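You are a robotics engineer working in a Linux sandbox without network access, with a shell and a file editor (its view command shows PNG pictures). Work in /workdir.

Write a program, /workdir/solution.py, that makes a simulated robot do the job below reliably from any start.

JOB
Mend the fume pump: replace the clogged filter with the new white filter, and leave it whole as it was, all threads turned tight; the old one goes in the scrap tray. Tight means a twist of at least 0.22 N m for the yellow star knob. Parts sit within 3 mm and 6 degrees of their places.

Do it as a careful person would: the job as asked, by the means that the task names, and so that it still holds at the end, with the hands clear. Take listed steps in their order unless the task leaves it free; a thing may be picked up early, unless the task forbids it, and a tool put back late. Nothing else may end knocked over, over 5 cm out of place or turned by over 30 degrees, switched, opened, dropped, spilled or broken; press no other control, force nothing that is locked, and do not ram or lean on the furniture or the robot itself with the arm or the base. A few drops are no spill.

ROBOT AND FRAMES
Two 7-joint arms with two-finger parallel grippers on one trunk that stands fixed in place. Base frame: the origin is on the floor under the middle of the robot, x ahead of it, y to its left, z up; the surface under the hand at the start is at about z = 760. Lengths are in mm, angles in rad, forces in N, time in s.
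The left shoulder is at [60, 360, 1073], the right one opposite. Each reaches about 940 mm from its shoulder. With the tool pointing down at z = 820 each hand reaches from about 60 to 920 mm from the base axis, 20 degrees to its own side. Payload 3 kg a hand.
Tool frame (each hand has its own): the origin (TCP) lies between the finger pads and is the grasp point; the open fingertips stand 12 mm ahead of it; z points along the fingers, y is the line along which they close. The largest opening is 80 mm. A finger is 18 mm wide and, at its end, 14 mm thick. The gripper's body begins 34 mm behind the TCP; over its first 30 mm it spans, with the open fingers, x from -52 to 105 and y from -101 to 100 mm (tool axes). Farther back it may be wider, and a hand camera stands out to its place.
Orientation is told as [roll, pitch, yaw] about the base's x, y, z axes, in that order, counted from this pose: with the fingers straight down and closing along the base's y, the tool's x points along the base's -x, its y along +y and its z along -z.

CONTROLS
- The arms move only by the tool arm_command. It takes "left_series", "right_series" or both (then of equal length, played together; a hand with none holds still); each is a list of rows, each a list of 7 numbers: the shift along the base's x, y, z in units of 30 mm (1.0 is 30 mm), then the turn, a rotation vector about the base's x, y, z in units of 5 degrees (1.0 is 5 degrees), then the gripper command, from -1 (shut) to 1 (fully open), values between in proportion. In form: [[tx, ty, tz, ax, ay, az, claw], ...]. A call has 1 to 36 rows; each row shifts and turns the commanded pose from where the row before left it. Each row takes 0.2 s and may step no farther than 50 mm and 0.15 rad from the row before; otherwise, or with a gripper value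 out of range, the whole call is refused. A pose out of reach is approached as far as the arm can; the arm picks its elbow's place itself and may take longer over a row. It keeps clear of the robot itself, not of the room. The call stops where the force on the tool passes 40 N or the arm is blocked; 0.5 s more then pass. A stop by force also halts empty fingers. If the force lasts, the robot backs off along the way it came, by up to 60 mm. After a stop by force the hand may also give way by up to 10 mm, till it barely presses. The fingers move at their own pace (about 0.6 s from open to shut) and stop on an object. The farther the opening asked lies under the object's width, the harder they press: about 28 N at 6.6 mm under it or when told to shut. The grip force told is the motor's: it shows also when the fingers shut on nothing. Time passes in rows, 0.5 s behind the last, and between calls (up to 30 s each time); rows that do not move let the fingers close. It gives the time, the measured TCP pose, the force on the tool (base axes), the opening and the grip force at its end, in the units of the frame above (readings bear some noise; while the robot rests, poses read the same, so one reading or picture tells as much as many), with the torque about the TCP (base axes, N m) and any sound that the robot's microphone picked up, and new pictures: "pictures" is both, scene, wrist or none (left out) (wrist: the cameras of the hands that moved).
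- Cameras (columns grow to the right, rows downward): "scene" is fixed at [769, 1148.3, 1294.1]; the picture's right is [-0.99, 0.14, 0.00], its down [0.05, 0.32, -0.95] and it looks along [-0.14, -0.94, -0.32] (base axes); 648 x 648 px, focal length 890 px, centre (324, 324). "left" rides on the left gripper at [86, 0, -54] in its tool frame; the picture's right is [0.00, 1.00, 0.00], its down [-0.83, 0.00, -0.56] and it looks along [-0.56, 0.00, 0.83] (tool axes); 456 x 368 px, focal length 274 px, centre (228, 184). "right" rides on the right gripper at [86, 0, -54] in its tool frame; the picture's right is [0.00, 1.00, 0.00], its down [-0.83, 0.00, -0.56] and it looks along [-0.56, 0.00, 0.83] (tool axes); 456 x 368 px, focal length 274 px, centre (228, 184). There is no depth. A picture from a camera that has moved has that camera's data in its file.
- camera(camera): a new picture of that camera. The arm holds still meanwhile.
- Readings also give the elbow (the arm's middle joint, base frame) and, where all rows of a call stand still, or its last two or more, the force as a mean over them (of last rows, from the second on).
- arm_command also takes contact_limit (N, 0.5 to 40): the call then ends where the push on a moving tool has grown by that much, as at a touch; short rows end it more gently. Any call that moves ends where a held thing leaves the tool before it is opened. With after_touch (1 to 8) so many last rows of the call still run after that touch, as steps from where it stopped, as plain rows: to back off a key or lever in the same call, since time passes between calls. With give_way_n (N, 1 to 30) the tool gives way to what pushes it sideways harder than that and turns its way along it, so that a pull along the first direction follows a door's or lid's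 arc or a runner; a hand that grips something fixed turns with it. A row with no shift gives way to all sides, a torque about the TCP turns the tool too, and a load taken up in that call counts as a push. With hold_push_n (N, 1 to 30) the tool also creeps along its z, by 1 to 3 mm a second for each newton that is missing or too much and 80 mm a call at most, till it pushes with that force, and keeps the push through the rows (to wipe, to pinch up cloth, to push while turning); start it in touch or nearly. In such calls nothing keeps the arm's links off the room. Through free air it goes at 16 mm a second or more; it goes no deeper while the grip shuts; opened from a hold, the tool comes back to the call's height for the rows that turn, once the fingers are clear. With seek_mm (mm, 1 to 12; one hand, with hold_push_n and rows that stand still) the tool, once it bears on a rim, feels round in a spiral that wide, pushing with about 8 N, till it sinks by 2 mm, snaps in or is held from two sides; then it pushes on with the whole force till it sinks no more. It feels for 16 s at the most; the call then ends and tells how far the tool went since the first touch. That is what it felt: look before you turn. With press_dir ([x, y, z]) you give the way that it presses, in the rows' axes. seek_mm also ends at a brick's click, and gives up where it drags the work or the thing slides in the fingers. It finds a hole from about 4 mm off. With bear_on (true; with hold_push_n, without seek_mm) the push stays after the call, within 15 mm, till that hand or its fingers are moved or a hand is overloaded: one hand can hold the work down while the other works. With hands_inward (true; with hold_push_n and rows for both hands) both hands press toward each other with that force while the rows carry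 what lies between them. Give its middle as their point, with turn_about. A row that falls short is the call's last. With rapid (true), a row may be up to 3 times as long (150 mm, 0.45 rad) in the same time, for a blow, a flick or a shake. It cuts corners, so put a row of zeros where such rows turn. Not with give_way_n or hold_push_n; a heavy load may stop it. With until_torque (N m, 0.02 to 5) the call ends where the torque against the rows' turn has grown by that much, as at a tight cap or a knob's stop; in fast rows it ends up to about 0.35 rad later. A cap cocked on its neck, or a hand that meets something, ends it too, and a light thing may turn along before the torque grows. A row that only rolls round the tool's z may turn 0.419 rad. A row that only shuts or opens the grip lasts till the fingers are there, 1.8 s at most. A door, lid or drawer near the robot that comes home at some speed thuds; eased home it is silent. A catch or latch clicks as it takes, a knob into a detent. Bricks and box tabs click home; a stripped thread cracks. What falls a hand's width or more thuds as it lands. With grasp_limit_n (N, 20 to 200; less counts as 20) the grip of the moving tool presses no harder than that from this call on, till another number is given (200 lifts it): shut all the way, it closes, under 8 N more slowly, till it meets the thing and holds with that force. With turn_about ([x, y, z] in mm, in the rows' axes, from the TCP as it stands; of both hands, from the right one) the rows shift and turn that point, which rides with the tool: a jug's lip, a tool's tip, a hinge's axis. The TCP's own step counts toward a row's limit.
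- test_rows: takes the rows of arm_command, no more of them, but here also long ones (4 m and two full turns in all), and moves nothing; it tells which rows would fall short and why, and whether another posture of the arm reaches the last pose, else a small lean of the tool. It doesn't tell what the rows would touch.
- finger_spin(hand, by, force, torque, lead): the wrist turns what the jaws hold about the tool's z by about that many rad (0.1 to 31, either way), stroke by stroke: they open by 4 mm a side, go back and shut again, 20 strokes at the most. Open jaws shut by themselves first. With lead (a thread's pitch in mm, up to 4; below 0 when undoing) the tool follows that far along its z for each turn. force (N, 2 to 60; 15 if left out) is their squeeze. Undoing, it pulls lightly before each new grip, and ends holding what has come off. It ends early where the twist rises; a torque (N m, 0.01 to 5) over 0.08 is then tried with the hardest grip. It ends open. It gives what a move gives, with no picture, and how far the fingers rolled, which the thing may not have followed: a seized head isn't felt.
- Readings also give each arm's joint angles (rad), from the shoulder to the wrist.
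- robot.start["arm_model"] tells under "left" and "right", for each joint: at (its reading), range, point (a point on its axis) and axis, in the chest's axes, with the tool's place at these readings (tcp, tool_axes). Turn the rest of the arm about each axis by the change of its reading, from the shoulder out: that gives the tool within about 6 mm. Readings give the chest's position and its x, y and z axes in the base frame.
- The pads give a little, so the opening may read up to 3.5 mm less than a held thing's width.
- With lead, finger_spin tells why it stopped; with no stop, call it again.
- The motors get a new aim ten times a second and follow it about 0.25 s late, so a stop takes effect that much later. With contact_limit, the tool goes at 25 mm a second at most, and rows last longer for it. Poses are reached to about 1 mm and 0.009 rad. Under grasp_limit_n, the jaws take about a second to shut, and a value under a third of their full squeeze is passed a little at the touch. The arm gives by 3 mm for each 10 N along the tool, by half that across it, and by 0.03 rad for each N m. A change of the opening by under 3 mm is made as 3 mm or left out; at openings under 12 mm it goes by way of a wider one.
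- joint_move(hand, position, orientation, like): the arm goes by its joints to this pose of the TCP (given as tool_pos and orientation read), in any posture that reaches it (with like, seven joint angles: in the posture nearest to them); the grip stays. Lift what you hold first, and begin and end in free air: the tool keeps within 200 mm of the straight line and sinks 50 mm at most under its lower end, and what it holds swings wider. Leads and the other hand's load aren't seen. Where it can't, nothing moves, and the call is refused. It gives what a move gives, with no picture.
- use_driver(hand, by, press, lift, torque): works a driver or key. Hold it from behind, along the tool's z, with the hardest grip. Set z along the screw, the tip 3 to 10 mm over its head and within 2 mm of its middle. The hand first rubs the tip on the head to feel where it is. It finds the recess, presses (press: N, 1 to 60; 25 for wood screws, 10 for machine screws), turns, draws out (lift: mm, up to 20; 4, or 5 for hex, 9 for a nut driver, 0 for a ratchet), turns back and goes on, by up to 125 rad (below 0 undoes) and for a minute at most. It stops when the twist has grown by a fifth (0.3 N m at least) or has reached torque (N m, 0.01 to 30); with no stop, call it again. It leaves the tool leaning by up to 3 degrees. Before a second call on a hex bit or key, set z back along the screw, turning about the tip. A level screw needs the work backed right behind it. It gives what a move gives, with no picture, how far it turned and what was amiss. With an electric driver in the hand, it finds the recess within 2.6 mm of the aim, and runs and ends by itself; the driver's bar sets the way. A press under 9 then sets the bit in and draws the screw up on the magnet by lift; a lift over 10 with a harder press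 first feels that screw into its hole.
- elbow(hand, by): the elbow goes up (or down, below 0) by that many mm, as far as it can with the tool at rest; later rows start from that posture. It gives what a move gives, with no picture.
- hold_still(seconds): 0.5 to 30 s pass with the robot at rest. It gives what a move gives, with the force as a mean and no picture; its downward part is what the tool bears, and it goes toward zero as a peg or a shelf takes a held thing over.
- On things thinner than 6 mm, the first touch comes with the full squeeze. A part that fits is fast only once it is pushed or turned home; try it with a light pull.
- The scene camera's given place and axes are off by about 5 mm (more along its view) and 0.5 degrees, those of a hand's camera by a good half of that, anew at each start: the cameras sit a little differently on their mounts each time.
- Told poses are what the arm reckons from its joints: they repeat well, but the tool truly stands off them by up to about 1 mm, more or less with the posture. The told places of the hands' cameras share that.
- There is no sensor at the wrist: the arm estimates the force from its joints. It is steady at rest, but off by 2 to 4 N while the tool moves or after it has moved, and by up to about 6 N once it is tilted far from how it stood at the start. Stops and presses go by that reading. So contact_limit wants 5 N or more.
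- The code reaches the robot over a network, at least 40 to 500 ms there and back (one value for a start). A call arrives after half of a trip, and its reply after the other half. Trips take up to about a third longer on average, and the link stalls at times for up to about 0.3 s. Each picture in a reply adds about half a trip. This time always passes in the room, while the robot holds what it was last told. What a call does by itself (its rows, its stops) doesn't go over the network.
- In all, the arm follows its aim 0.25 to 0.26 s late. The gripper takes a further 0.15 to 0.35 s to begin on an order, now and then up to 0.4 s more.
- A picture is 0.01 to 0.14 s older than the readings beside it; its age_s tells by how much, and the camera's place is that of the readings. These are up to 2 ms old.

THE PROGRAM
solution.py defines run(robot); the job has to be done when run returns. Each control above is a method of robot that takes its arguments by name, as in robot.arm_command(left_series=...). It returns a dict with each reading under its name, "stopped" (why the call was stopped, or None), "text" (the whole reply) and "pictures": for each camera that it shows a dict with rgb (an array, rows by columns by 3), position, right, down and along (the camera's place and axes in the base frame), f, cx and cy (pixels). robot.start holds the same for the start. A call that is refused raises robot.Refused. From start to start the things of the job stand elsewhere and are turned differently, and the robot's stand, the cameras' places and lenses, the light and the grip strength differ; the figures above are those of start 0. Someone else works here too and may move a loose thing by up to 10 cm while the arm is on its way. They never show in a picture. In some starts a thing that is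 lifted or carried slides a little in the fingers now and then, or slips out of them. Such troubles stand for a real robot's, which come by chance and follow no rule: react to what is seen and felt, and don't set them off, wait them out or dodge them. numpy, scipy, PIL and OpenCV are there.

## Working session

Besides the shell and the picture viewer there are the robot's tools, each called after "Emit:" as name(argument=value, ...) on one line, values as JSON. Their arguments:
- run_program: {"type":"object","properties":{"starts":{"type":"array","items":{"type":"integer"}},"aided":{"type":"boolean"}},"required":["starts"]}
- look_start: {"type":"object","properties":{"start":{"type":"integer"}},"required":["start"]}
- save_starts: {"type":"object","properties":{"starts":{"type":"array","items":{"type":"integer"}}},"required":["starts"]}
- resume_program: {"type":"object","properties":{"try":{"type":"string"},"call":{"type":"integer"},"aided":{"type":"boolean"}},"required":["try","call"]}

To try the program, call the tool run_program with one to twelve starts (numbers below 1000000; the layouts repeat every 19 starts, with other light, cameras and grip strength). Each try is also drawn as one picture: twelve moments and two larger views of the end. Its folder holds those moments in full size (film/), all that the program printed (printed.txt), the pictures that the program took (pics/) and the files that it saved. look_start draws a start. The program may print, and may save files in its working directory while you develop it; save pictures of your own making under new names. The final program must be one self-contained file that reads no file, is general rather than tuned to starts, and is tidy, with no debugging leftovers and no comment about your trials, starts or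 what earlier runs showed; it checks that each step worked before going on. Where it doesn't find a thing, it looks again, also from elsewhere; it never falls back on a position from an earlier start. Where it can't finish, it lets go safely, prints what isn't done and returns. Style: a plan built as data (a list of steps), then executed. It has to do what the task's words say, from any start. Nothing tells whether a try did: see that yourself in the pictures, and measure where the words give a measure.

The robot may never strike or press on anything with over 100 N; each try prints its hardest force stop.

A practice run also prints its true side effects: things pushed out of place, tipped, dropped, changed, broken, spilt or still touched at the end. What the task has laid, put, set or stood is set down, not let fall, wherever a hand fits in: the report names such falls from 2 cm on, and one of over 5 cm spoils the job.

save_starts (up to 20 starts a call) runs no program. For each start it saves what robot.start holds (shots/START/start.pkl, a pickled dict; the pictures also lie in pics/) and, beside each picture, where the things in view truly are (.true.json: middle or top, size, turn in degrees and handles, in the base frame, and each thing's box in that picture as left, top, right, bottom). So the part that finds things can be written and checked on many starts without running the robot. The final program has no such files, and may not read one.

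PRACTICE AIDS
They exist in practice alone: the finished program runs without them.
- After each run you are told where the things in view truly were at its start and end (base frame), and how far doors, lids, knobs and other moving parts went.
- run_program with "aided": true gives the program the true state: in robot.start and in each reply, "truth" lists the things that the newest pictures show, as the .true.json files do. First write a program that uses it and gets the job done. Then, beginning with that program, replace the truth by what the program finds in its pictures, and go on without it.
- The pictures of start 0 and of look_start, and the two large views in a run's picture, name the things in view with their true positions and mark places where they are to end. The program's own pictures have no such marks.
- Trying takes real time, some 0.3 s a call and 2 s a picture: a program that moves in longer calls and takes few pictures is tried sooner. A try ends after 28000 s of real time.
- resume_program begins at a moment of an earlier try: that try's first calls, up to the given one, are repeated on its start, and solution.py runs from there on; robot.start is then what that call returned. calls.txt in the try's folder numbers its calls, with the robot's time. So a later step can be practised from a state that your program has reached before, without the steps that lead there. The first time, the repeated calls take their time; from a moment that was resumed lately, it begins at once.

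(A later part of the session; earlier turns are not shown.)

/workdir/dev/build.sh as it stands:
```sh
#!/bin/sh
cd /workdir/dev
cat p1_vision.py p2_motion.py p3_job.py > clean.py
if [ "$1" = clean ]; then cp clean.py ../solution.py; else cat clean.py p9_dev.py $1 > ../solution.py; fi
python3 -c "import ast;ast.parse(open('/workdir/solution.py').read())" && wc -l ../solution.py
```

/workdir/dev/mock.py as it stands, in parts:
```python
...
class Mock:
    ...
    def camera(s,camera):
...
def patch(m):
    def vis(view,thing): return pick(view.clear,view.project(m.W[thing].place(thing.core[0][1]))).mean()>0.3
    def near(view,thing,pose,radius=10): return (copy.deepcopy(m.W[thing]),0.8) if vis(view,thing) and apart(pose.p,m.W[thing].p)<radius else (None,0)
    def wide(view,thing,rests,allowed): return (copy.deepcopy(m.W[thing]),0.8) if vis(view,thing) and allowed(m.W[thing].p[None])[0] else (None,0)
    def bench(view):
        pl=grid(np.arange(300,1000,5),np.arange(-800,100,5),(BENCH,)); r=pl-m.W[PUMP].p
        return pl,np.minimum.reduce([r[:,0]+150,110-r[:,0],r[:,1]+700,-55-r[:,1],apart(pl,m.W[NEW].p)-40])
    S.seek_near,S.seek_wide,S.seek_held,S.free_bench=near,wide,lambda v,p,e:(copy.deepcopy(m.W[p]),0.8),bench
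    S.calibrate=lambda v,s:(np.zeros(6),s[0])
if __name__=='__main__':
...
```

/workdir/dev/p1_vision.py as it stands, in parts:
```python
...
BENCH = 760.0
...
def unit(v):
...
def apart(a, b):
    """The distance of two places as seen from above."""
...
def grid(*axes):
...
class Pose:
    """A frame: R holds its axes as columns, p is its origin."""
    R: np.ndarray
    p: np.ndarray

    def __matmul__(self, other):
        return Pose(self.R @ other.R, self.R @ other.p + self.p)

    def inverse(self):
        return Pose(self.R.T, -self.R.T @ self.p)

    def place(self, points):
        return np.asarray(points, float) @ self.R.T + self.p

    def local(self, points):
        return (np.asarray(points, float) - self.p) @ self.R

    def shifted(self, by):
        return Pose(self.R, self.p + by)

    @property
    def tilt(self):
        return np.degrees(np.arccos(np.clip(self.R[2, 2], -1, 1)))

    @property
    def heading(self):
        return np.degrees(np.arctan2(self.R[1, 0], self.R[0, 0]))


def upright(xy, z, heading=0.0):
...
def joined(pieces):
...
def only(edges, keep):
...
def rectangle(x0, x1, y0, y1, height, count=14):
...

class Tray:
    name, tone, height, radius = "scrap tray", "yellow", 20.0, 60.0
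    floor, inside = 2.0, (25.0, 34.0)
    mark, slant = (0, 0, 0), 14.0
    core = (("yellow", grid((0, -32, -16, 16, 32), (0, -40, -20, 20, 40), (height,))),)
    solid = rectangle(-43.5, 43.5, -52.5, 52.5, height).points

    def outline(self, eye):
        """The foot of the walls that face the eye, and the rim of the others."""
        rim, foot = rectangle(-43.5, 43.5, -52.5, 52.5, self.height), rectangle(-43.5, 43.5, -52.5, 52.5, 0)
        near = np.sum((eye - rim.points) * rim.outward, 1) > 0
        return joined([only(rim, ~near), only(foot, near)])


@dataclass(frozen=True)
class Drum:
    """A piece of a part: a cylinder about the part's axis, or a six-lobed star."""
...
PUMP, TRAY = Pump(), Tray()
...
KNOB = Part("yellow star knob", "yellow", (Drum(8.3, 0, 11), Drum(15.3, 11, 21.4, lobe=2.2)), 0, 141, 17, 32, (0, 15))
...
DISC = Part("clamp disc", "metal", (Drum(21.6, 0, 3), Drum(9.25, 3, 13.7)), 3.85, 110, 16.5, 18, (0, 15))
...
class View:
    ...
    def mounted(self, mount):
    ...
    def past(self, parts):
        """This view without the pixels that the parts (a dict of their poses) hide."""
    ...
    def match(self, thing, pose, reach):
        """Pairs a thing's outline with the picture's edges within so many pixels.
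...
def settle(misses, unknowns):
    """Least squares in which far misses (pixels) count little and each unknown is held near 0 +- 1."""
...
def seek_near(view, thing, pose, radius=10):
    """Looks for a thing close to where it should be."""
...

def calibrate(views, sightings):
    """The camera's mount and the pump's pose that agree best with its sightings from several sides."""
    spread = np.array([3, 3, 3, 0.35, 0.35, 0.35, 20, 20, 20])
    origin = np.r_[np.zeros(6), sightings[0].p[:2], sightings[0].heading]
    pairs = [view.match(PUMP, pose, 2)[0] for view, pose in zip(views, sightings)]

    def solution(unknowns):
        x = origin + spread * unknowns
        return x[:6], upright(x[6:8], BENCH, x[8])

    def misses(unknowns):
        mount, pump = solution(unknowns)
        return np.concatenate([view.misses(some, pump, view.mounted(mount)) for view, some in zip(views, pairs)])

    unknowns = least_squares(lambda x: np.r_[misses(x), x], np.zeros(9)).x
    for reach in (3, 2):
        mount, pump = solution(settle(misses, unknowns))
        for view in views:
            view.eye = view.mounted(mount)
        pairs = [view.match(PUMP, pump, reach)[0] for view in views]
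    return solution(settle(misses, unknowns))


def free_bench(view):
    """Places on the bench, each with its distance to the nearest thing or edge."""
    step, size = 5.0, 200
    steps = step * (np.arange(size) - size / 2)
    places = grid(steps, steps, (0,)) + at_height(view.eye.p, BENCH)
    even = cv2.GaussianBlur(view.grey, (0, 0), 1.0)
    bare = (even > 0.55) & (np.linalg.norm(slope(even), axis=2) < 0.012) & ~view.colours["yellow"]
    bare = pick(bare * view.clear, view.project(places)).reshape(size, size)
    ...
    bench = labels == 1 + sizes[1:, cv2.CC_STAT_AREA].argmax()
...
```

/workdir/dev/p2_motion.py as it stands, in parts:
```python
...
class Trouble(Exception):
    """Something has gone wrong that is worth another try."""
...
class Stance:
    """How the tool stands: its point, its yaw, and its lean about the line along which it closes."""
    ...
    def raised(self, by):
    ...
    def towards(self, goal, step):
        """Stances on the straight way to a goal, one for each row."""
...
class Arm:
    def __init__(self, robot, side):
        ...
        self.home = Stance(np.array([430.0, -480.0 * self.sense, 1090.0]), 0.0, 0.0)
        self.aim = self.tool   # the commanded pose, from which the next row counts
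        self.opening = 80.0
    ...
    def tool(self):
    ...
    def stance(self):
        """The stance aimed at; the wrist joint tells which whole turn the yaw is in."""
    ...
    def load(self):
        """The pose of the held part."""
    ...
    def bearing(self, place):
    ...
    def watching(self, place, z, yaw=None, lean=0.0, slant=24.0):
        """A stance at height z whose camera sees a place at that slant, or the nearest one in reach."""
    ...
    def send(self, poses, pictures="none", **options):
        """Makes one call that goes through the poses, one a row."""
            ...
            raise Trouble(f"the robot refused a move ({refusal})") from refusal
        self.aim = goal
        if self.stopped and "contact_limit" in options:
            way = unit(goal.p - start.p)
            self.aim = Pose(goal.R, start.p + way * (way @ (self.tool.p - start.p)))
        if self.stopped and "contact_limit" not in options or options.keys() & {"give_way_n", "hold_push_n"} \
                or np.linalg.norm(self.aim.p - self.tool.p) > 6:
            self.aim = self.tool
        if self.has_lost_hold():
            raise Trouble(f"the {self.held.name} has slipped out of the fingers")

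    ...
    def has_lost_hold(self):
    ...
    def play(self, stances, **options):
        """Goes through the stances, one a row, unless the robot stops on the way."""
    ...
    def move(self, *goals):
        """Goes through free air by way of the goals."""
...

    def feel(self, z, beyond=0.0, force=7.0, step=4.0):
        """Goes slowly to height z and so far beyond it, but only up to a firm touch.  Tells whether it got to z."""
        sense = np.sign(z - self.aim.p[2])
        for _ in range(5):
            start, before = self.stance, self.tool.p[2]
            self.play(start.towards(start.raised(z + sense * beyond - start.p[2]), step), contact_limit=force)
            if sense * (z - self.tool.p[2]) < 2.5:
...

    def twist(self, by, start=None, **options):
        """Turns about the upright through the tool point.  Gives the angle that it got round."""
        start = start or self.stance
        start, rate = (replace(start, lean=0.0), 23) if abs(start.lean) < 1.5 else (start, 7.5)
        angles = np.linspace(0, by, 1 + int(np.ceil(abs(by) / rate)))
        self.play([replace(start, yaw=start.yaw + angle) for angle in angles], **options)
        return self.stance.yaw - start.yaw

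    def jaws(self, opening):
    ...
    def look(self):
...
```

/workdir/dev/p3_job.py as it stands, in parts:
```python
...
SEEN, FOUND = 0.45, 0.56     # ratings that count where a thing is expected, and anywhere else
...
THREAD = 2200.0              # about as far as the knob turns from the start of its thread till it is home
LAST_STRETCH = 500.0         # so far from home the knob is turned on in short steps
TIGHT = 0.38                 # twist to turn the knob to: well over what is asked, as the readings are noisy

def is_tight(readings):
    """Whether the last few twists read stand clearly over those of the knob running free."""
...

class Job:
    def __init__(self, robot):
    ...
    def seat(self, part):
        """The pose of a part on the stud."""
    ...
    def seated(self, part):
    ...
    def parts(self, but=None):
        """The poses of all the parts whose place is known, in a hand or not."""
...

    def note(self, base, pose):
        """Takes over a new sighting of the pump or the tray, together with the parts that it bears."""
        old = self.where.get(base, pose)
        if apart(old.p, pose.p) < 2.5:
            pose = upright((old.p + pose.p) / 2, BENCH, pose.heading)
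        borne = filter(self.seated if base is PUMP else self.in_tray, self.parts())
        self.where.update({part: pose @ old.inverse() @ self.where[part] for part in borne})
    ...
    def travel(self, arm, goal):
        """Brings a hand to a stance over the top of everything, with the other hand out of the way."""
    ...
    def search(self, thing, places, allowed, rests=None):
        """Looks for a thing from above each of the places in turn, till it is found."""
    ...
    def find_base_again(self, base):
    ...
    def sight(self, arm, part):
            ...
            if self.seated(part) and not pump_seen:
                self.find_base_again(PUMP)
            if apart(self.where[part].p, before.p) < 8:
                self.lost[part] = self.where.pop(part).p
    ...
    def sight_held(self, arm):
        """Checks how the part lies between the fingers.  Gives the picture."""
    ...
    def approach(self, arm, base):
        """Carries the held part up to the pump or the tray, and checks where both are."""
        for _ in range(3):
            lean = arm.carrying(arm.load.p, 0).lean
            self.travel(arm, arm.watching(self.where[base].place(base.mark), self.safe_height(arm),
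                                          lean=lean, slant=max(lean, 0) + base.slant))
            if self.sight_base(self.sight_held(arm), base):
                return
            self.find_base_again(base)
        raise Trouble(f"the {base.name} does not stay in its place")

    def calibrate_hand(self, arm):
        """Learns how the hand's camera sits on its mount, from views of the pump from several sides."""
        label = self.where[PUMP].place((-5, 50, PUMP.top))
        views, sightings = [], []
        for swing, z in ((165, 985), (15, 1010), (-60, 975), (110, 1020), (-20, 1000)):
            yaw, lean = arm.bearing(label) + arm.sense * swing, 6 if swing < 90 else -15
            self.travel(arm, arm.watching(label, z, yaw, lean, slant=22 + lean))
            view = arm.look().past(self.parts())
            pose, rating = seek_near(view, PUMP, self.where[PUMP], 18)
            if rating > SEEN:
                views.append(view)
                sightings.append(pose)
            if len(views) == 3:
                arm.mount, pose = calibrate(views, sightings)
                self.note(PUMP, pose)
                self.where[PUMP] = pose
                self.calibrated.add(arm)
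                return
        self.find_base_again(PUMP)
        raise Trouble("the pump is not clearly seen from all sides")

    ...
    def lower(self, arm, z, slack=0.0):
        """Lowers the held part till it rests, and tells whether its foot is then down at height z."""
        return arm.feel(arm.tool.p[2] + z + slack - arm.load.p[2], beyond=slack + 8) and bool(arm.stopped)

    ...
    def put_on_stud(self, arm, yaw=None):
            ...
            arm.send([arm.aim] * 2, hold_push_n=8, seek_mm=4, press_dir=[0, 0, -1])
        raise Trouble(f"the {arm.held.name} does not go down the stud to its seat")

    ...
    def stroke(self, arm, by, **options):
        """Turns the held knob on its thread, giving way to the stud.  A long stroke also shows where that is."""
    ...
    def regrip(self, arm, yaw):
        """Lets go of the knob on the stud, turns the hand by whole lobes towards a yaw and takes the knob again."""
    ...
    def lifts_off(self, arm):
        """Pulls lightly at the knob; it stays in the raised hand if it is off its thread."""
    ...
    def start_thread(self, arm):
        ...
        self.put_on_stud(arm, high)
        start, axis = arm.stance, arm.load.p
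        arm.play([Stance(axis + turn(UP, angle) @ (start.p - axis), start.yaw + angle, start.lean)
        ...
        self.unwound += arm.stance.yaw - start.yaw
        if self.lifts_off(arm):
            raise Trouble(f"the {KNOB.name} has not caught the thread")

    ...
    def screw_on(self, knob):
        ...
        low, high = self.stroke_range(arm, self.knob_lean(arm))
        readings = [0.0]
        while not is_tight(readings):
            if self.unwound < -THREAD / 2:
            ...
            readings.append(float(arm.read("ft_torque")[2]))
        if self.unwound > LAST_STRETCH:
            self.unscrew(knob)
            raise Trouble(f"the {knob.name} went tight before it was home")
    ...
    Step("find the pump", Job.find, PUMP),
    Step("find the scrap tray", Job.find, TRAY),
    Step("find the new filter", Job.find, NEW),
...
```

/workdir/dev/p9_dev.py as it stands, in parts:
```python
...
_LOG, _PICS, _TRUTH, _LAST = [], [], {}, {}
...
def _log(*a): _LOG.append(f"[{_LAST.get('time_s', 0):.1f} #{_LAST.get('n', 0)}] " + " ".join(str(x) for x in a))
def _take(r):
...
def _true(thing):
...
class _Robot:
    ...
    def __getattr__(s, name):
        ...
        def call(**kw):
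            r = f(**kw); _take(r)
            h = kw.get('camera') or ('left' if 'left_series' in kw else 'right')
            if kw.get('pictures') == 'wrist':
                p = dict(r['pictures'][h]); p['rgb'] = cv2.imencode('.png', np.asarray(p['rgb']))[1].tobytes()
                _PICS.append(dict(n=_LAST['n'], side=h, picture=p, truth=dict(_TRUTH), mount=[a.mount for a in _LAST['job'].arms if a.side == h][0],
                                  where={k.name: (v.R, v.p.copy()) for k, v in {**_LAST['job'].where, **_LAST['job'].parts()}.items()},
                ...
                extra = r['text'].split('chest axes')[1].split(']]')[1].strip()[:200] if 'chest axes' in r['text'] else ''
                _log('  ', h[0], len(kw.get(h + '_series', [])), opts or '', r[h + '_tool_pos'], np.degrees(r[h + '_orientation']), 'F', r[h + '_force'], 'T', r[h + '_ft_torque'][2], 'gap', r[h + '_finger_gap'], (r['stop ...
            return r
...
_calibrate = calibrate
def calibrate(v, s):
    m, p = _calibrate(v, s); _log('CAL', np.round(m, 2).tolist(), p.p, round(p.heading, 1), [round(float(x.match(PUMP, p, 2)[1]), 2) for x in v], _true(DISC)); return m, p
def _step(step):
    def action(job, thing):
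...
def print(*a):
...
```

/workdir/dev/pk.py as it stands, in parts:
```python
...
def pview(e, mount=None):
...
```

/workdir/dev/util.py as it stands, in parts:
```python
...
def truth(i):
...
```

View /workdir/tmp/z.png

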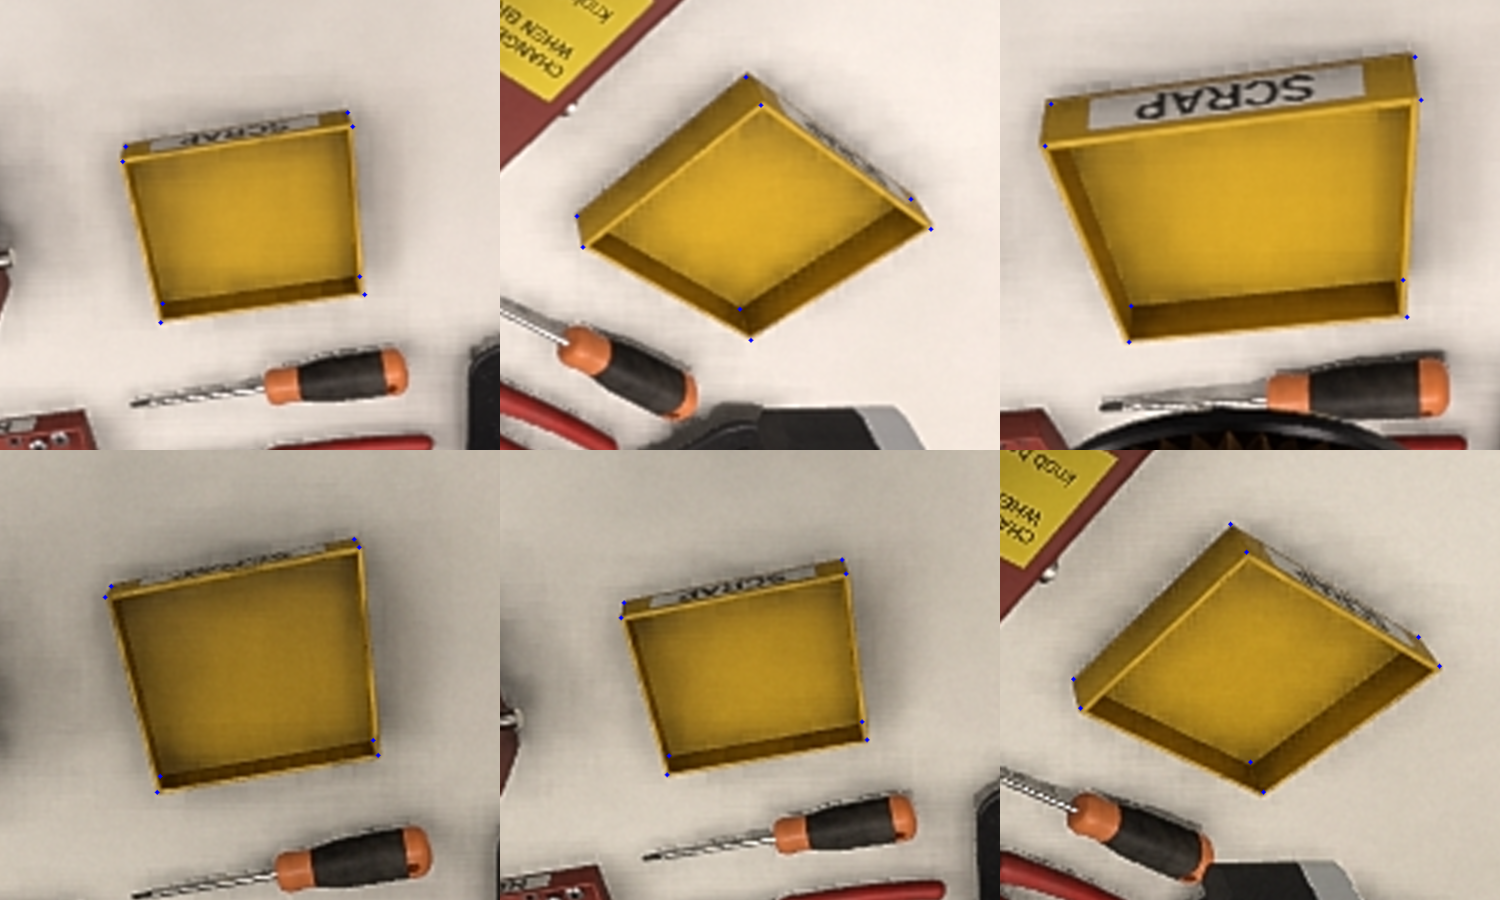

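```bash
cd /workdir/dev; python3 - <<'EOF'
from util import truth
print(truth(0)['scrap tray'])
s=open('p1_vision.py').read()
old=s[s.index('class Tray:'):s.index('@dataclass(frozen=True)\nclass Drum')]
new='''class Tray:
    name, tone, height, radius = "scrap tray", "yellow", 19.0, 60.0
    floor, inside = 2.0, (25.0, 33.0)
    mark, slant = (0, 0, 0), 14.0
    core = (("yellow", grid((0, -32, -16, 16, 32), (0, -40, -20, 20, 40), (height,))),)
    rim, foot = rectangle(-46, 46, -53.5, 53.5, height), rectangle(-46, 46, -53.5, 53.5, 0)
    solid = rim.points

    def outline(self, eye):
        """The foot of the walls that face the eye, and the rim of the others."""
        near = np.sum((eye - self.rim.points) * self.rim.outward, 1) > 0
        return joined([only(self.rim, ~near), only(self.foot, near)])


'''
s=s.replace(old,new)
old=s[s.index('def calibrate('):s.index('def free_bench')]
new='''def calibrate(sightings):
    """The camera's mount and the pump's pose that agree best with sightings (view, thing, pose) from several sides.

    A thing other than the pump is the knob, which shares the pump's axis.
    """
    rough = {thing: pose for _, thing, pose in sightings}
    origin = np.r_[np.zeros(6), rough[PUMP].p[:2], [pose.heading for pose in rough.values()]]
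    spread = np.r_[3, 3, 3, 0.35, 0.35, 0.35, np.full(2 + len(rough), 20)]
    pairs = [view.match(thing, pose @ upright((0, 0), 0, 60 * round((rough[thing].heading - pose.heading) / 60)), 2)[0]
             for view, thing, pose in sightings]

    def solution(unknowns):
        x = origin + spread * unknowns
        return x[:6], {thing: upright(x[6:8], rough[thing].p[2], heading) for thing, heading in zip(rough, x[8:])}

    def misses(unknowns):
        mount, poses = solution(unknowns)
        return np.concatenate([view.misses(some, poses[thing], view.mounted(mount))
                               for (view, thing, _), some in zip(sightings, pairs)])

    unknowns = least_squares(lambda x: np.r_[misses(x), x], 0 * spread).x
    for reach in (3, 2):
        mount, poses = solution(settle(misses, unknowns))
        for view, _, _ in sightings:
            view.eye = view.mounted(mount)
        pairs = [view.match(thing, poses[thing], reach)[0] for view, thing, _ in sightings]
    mount, poses = solution(settle(misses, unknowns))
    return mount, poses[PUMP]


'''
s=s.replace(old,new)
s=s.replace('''    @property
    def tilt(self):
        return np.degrees(np.arccos(np.clip(self.R[2, 2], -1, 1)))
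''','''    def halfway(self, other):
        half_turn = Rotation.from_rotvec(Rotation.from_matrix(other.R @ self.R.T).as_rotvec() / 2)
        return Pose(half_turn.as_matrix() @ self.R, (self.p + other.p) / 2)

    @property
    def tilt(self):
        return np.degrees(np.arccos(np.clip(self.R[2, 2], -1, 1)))
''')
open('p1_vision.py','w').write(s)

s=open('p2_motion.py').read()
old=s[s.index('        self.aim = goal\n        if self.stopped and "contact'):s.index('        if self.has_lost_hold():\n            raise')]
new='''        if self.stopped and "contact_limit" in options:
            way = unit(goal.p - start.p)
            goal = Pose(goal.R, start.p + way * (way @ (self.tool.p - start.p)))
        elif self.stopped or options.keys() & {"give_way_n", "hold_push_n"}:
            goal = self.tool
        self.aim = goal.halfway(self.tool) if np.linalg.norm(goal.p - self.tool.p) < 5 else self.tool
'''
s=s.replace(old,new)
s=s.replace('''        self.aim = self.tool   # the commanded pose, from which the next row counts''','''        self.aim = self.tool   # the commanded pose, from which the next row counts, as well as it can be told''')
s=s.replace('''        """Goes slowly to height z and so far beyond it, but only up to a firm touch.  Tells whether it got to z."""
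        sense = np.sign(z - self.aim.p[2])
''','''        """Goes slowly to height z and so far below it, but only up to a firm touch.  Tells whether it got to z."""
        sense = np.sign(z - below - self.aim.p[2])
''').replace("def feel(self, z, beyond=0.0,","def feel(self, z, below=0.0,").replace("start.raised(z + sense * beyond - start.p[2])","start.raised(z - below - start.p[2])")
s=s.replace('''    def twist(self, by, start=None, **options):
        """Turns about the upright through the tool point.  Gives the angle that it got round."""
        start = start or self.stance
        start, rate = (replace(start, lean=0.0), 23) if abs(start.lean) < 1.5 else (start, 7.5)
        angles = np.linspace(0, by, 1 + int(np.ceil(abs(by) / rate)))
        self.play([replace(start, yaw=start.yaw + angle) for angle in angles], **options)
        return self.stance.yaw - start.yaw
''','''    def twist(self, by, start=None, rate=23.0, **options):
        """Turns about the upright through the tool point, so far a row.  Gives the angle that it got round."""
        start = start or self.stance
        start, rate = (replace(start, lean=0.0), rate) if abs(start.lean) < 1.5 else (start, min(rate, 7.5))
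        angles = np.linspace(0, by, 1 + int(np.ceil(abs(by) / rate)))[1:]
        self.play(self.stance.towards(start, 20) + [replace(start, yaw=start.yaw + angle) for angle in angles],
                  **options)
        return self.stance.yaw - start.yaw
''')
open('p2_motion.py','w').write(s)

s=open('p3_job.py').read()
old=s[s.index('        views, sightings = [], []'):s.index('        self.find_base_again(PUMP)\n        raise Trouble("the pump is not clearly')]
new='''        sightings = []
        for swing, z in ((165, 985), (15, 1010), (-60, 975), (110, 1020), (-20, 1000)):
            yaw, lean = arm.bearing(label) + arm.sense * swing, 6 if swing < 90 else -15
            self.travel(arm, arm.watching(label, z, yaw, lean, slant=22 + lean))
            picture = arm.look()
            for thing in [PUMP] + [KNOB] * (self.on_thread and self.seated(KNOB)):
                view = picture.past(self.parts()) if thing is PUMP else picture
                pose, rating = seek_near(view, thing, self.where[thing], 18)
                if rating < SEEN:
                    break
                sightings.append((view, thing, pose))
            if sum(thing is PUMP for _, thing, _ in sightings) == 3:
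                arm.mount, pose = calibrate(sightings)
                self.note(PUMP, pose, trust=1)
                self.calibrated.add(arm)
                return
'''
s=s.replace(old,new)
s=s.replace('''    def note(self, base, pose):
        """Takes over a new sighting of the pump or the tray, together with the parts that it bears."""
        old = self.where.get(base, pose)
        if apart(old.p, pose.p) < 2.5:
            pose = upright((old.p + pose.p) / 2, BENCH, pose.heading)
''','''    def note(self, base, pose, trust=0.5):
        """Takes over a new sighting of the pump or the tray, together with the parts that it bears."""
        old = self.where[base]
        if apart(old.p, pose.p) < 2.5:
            pose = upright(old.p + trust * (pose.p - old.p), BENCH, pose.heading)
''')
s=s.replace("beyond=slack + 8)","below=slack + 8)")
old=s[s.index('        for _ in range(3):\n            if self.lower(arm, seat[2]):'):s.index('        raise Trouble(f"the {arm.held.name} does not go down')]
new='''        for _ in range(3):
            if self.lower(arm, seat[2]):
                return
            if not arm.stopped:
                break
            self.sight_held(arm)
            if arm.load.p[2] > seat[2] + 2.5:
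                arm.send([arm.aim] * 2, hold_push_n=8, seek_mm=4, press_dir=[0, 0, -1])
            if abs(arm.load.p[2] - seat[2]) < 2.5:
                return
'''
s=s.replace(old,new)
old=s[s.index('        start, axis = arm.stance, arm.load.p'):s.index('        if self.lifts_off(arm):\n            raise')]
new='''        self.stroke(arm, max(low - arm.stance.yaw, -150), rate=6, hold_push_n=4, until_torque=0.35)
'''
s=s.replace(old,new)
old=s[s.index('        readings = [0.0]\n'):s.index('        if self.unwound > LAST_STRETCH:\n            self.unscrew')]
new='''        gauge = Gauge()
        while not gauge.tight:
            if self.unwound < -THREAD / 2 or gauge.stops > 12:
                raise Trouble(f"the {knob.name} does not come tight")
            if arm.stance.yaw < low + 5:
                self.regrip(arm, high)
            step = 4 if gauge.rising else max(20, self.unwound - LAST_STRETCH)
            self.stroke(arm, -min(step, arm.stance.yaw - low), until_torque=0.35)
            gauge.read(arm)
'''
s=s.replace(old,new)
old=s[s.index('def is_tight'):s.index('class Job:')]
new='''class Gauge:
    """Judges the twist on the knob from the noisy readings at the ends of the strokes."""

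    def __init__(self):
        self.readings = [0.0]
        self.stops = 0         # strokes in a row that the robot has stopped; their readings tell nothing

    def read(self, arm):
        self.stops = self.stops + 1 if arm.stopped else 0
        if not arm.stopped:
            self.readings.append(arm.read("ft_torque")[2])

    def mean(self, count):
        """The mean of the last readings, over that of the knob running free."""
        return np.sum(self.readings[-count:]) / count - np.clip(np.median(self.readings), 0, 0.15)

    @property
    def rising(self):
        return self.stops > 0 or max(self.mean(1), self.mean(2), self.mean(3)) > 0.13

    @property
    def tight(self):
        return self.mean(2) > TIGHT + 0.15 or self.mean(4) > TIGHT or self.mean(8) > TIGHT - 0.07


'''
s=s.replace(old,new)
open('p3_job.py','w').write(s)

s=open('p9_dev.py').read()
old=s[s.index('def calibrate(v, s):'):s.index('def _step')]
new='''def calibrate(s):
    m, p = _calibrate(s); _log('CAL', np.round(m, 2).tolist(), p.p, round(p.heading, 1), [t.name[0] for _, t, _ in s], _true(DISC)); return m, p
'''
s=s.replace(old,new)
s=s.replace('''            r = f(**kw); _take(r)
            h = kw.get('camera') or ('left' if 'left_series' in kw else 'right')
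''','''            h = kw.get('camera') or ('left' if 'left_series' in kw else 'right')
            goal = [a.aim.p for a in _LAST['job'].arms if a.side == h][0] + 30 * np.sum(kw[h + '_series'], 0)[:3]
            r = f(**kw); _take(r)
''').replace("r[h + '_finger_gap'], (r['stopped']","r[h + '_finger_gap'], '' if opts else f\"e{r[h + '_tool_pos'] - goal}\", (r['stopped']")
open('p9_dev.py','w').write(s)
s=open('mock.py').read()
s=s.replace("S.calibrate=lambda v,s:(np.zeros(6),s[0])","S.calibrate=lambda s:(np.zeros(6),s[0][2])")
open('mock.py','w').write(s)
EOF
./build.sh;  OMP_NUM_THREADS=1 python3 mock.py 0 9 2>&1 | cut -c1-200
cat > t19.py <<'EOF'
from pk import *
import re
for s in (0, 9, 19, 22, 101, 102, 103, 105, 106, 107):
    run = f'012_start{s}'; P = load(run); log = open(f'/workdir/runs/{run}/log.txt').read().split('\n')
    c = next(i for i, l in enumerate(log) if ' CAL ' in l)
    idx = [int(re.search(r'pic (\d+)', log[i-1]).group(1)) for i in range(c) if 'seek_near fume' in log[i] and float(re.search(r'r=([\d.]+)', log[i]).group(1)) > .45]
    S=[]; rs=[]
    for i in idx:
        f = pview(P[i], np.zeros(6))
        for th in (PUMP,KNOB):
            v = f.past(f.parts) if th is PUMP else f
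            p,r = seek_near(v, th, f.where[th], 18); rs.append(r)
            if r>.45: S.append((v,th,p))
    m,p=calibrate(S); out=[]
    for k,l in enumerate(log):
        if 'seek_near scrap' in l or 'seek_wide scrap' in l:
            j = max(i for i in range(k) if ' pic ' in log[i]); i = int(re.search(r'pic (\d+)', log[j]).group(1))
            v=pview(P[i]); t=v.truth['scrap tray']; q,r=seek_near(v.past(v.parts),TRAY,upright(np.add(t['centre'],(3,2,0)),BENCH,t['yaw']+90))
            out.append(f"{np.round(q.p[:2]-t['centre'][:2],1)} {r:.2f}")
    print(s,np.round(m,1),np.round(rs[1::2],2),*out[:3])
EOF
OMP_NUM_THREADS=1 python3 t19.py | sed 's/  */ /g'
```

```text
{'name': 'scrap tray', 'top': [765.0, 265.0, 762.0], 'size': [102.0, 88.0], 'yaw': -90.0}
1284 ../solution.py
Traceback (most recent call last):
  File "/workdir/dev/mock.py", line 72, in <module>
    try: S.run(m)
         ~~~~~^^^
  File "/workdir/dev/clean.py", line 1219, in run
    undone = job.carry_out(PLAN) + job.carry_out(RETREAT)
             ~~~~~~~~~~~~~^^^^^^
  File "/workdir/dev/clean.py", line 1185, in carry_out
    step.action(self, step.thing)
    ~~~~~~~~~~~^^^^^^^^^^^^^^^^^^
  File "/workdir/dev/clean.py", line 1083, in find
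    self.calibrate_hand(self.arms[0])
    ~~~~~~~~~~~~~~~~~~~^^^^^^^^^^^^^^
  File "/workdir/dev/clean.py", line 872, in calibrate_hand
    for thing in [PUMP] + [KNOB] * (self.on_thread and self.seated(KNOB)):
                          ~~~~~~~^~~~~~~~~~~~~~~~~~~~~~~~~~~~~~~~~~~~~~~~
TypeError: can't multiply sequence by non-int of type 'numpy.bool'
Traceback (most recent call last):
  File "/workdir/dev/mock.py", line 72, in <module>
    try: S.run(m)
         ~~~~~^^^
  File "/workdir/dev/clean.py", line 1219, in run
    undone = job.carry_out(PLAN) + job.carry_out(RETREAT)
             ~~~~~~~~~~~~~^^^^^^
  File "/workdir/dev/clean.py", line 1185, in carry_out
    step.action(self, step.thing)
    ~~~~~~~~~~~^^^^^^^^^^^^^^^^^^
  File "/workdir/dev/clean.py", line 1083, in find
    self.calibrate_hand(self.arms[0])
    ~~~~~~~~~~~~~~~~~~~^^^^^^^^^^^^^^
  File "/workdir/dev/clean.py", line 872, in calibrate_hand
    for thing in [PUMP] + [KNOB] * (self.on_thread and self.seated(KNOB)):
                          ~~~~~~~^~~~~~~~~~~~~~~~~~~~~~~~~~~~~~~~~~~~~~~~
TypeError: can't multiply sequence by non-int of type 'numpy.bool'
0 [735.  20.] t=12 calls=5 pics=2 tq=0.00 
9 [785.  20.] t=12 calls=5 pics=2 tq=0.00 
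0 [-0.8 0.8 3.9 0. -0.3 0. ] [0.64 0.77 0.67] [ 2.4 -2.3] 0.73 [-2.5 -0.7] 0.85 [ 0.7 -1.8] 0.57
9 [-2.1 2.3 1.7 -0.1 -0.1 -0.1] [0.7 0.71 0.77] [1.3 3.6] 0.69 [-2. 0.2] 0.85 [-0. 0.4] 0.73
19 [ 0.1 -0.3 -4.6 0.5 -0.2 -0.4] [0.75 0.75 0.7 ] [6. 6.1] 0.71 [-1.5 1.7] 0.73 [-0.9 1.3] 0.82
22 [-0.3 0.1 4. 0.1 -0.1 -0.3] [0.59 0.78 0.63] [ 1.6 -1.9] 0.72 [-2.4 1.3] 0.82 [0.5 0.7] 0.66
101 [ 0.7 -1.6 -1.3 -0.1 0.2 -0.3] [0.62 0.69 0.64] [-1.2 1.7] 0.74 [-2.3 1. ] 0.84 [-0.8 1.2] 0.71
102 [-0.7 0.8 -0.6 -0.2 0.1 -0. ] [0.78 0.68 0.72] [2. 2.5] 0.72 [-2.7 0.6] 0.83 [-0.5 -0.1] 0.62
103 [-3. -2.8 4.7 0. 0.1 -0. ] [0.51 0.51 0.48] [-0.3 -2.6] 0.74 [-1.6 -0.5] 0.74 [ 0.6 -1.7] 0.58
105 [ 0.7 -1.1 -3.1 0.1 -0. -0.2] [0.7 0.77 0.76] [5.3 0.1] 0.65 [-3.2 0.6] 0.83 [-1.8 1. ] 0.86
106 [ 0.3 0.9 -6. -0.1 0. -0.2] [0.71 0.67 0.59] [8.1 2. ] 0.69 [-1.1 0.6] 0.85 [-0.5 1. ] 0.75
107 [ 1.9 0.2 -5.5 -0.1 0.4 -0.3] [0.74 0.67 0.7 ] [3.9 0.2] 0.71 [-1.5 -0.2] 0.85 [-0.4 -0.6] 0.77
```

```bash
cd /workdir/dev; sed -i 's/for thing in \[PUMP\] + \[KNOB\] \* (self.on_thread and self.seated(KNOB)):/for thing in (PUMP, KNOB) if self.on_thread and self.seated(KNOB) else (PUMP,):/' p3_job.py; ./build.sh;  OMP_NUM_THREADS=1 python3 mock.py 0 9 2>&1 | cut -c1-200
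cat > e8.py <<'EOF'
import traceback
np.set_printoptions(suppress=True, precision=1, linewidth=200)
def run(robot):
    truth = {t['name']: t for t in robot.start['truth']}
    K = np.array(truth[KNOB.name]['centre'], float)
    arm = Arm(robot, 'right')
    def S(tag):
        print(f"[{arm.readings['time_s']:.1f}] {tag} p={arm.tool.p} yaw={arm.stance.yaw:.1f} {np.degrees(arm.read('orientation'))[:2]} F={arm.read('force')} gap={arm.read('finger_gap')} {(arm.stopped or '')[:70]}")
    def T():
        r = robot.camera(camera='right'); truth.update({t['name']: t for t in r['truth']}); t = truth[KNOB.name]; p = truth[PUMP.name]
        print('     true', t['centre'], t['yaw'], t['tilt'], p['centre'], p['yaw'], p['tilt'])
    G = Stance(np.array([K[0] - 2.5, K[1], 918.]), 0, 0)
    arm.opening = 58; arm.move(G.raised(60)); arm.move(G); arm.jaws(0); S('grip'); T()
    arm.twist(180, rate=6, give_way_n=2); S('undo'); T()
    try:
        arm.twist(-150, rate=6, give_way_n=2, hold_push_n=4, until_torque=0.35); S('both'); T()
    except Trouble as e: print(e)
EOF
cat p1_vision.py p2_motion.py e8.py > ../solution.py
```

```text
1284 ../solution.py
The pump is mended.
0 [735.  20.] t=533 calls=246 pics=39 tq=0.40 fir(-54,-176)y18l30 dir(-90,-295)y8l0 cor(-55,-455)y-7l0 knr(10,-295)y7l0
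The pump is mended.
9 [785.  20.] t=791 calls=326 pics=39 tq=0.60 fir(-1,-122)y60l30 dir(50,-240)y-40l15 cor(15,-410)y-2l15 knr(-45,-250)y11l15
```

Emit:
run_program(starts=[1], aided=true)

```text
start 1: the program ran to its end; ended at 19 s after 8 calls; force stops 0; side effects: pump knob is still touched; picture: runs/013_start1/film.png
truly, at the start (base frame, mm): white filter middle [564.0, -106.0, 782.0], turned 4.0 degrees; clamp disc middle [635.0, 20.0, 877.0], turned -90.0 degrees; clear cover middle [635.0, 20.0, 861.0], turned -90.0 degrees; yellow star knob middle [635.0, 20.0, 912.0], turned -90.0 degrees; clogged filter middle [635.0, 20.0, 848.0], turned -90.0 degrees; scrap tray top [665.0, 265.0, 762.0], turned -90.0 degrees; scrap tray middle [665.0, 265.0, 770.0], turned -90.0 degrees; parts scale tare button middle [784.0, 405.0, 779.0], slid to -0.0 (shut 0.0, open 2.0); cross screwdriver middle [775.0, 260.0, 772.0], turned -87.0 degrees; fume pump middle [635.0, 57.0, 836.0], turned -90.0 degrees; pliers middle [842.0, 270.0, 768.0], turned -96.0 degrees
truly, at the end (base frame, mm): white filter middle [564.0, -106.0, 782.0], turned 4.0 degrees; clamp disc middle [635.0, 20.0, 877.0], turned -90.0 degrees; clear cover middle [635.0, 20.0, 861.0], turned -90.0 degrees; yellow star knob middle [635.0, 20.0, 912.0], turned -60.0 degrees; clogged filter middle [635.0, 20.0, 848.0], turned -90.0 degrees; scrap tray top [665.0, 265.0, 762.0], turned -90.0 degrees; fume pump middle [635.0, 57.0, 836.0], turned -90.0 degrees; nut middle [808.0, 72.0, 765.0], turned -30.0 degrees; bolt middle [828.0, 38.0, 768.0], turned 28.0 degrees; nut middle [802.0, 116.0, 765.0], turned -70.0 degrees; fixings tray middle [830.0, 80.0, 769.0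], turned -90.0 degrees; hex key middle [765.0, -140.0, 762.0], turned -85.0 degrees; bolt middle [844.0, 95.0, 768.0], turned 13.0 degrees; bolt middle [857.0, 62.0, 768.0], turned -62.0 degrees; bolt middle [851.0, 122.0, 768.0], turned -16.0 degrees; cooling tray middle [850.0, -80.0, 768.0], turned -90.0 degrees
truly, parts that move: parts scale tare button slides from 0 (shut) to 2 (open) mm: -0 at the start, -0 to -0 on the way, -0 at the end
[5.2] grip p=[632.8  20.2 918. ] yaw=-0.0 [0. 0.] F=[ 2.3 -1.1  0.8] gap=35.3 
     true [635.0, 20.0, 912.0] -90.0 0 [635.0, 57.0, 836.0] -90.0 0
[12.4] undo p=[636.7  20.4 918.8] yaw=180.3 [-0.1  1.6] F=[ 3.3 -3.3  3.7] gap=35.3 
     true [635.0, 20.0, 912.0] 90.0 0 [635.0, 57.0, 836.0] -90.0 0
[18.7] both p=[633.2  19.5 918.4] yaw=30.0 [0.  3.8] F=[-0.5 -1.4  2. ] gap=35.3 
     true [635.0, 20.0, 912.0] -60.0 0 [635.0, 57.0, 836.0] -90.0 0
```

```bash
cd /workdir/dev; ./build.sh
```

```text
1284 ../solution.py
```

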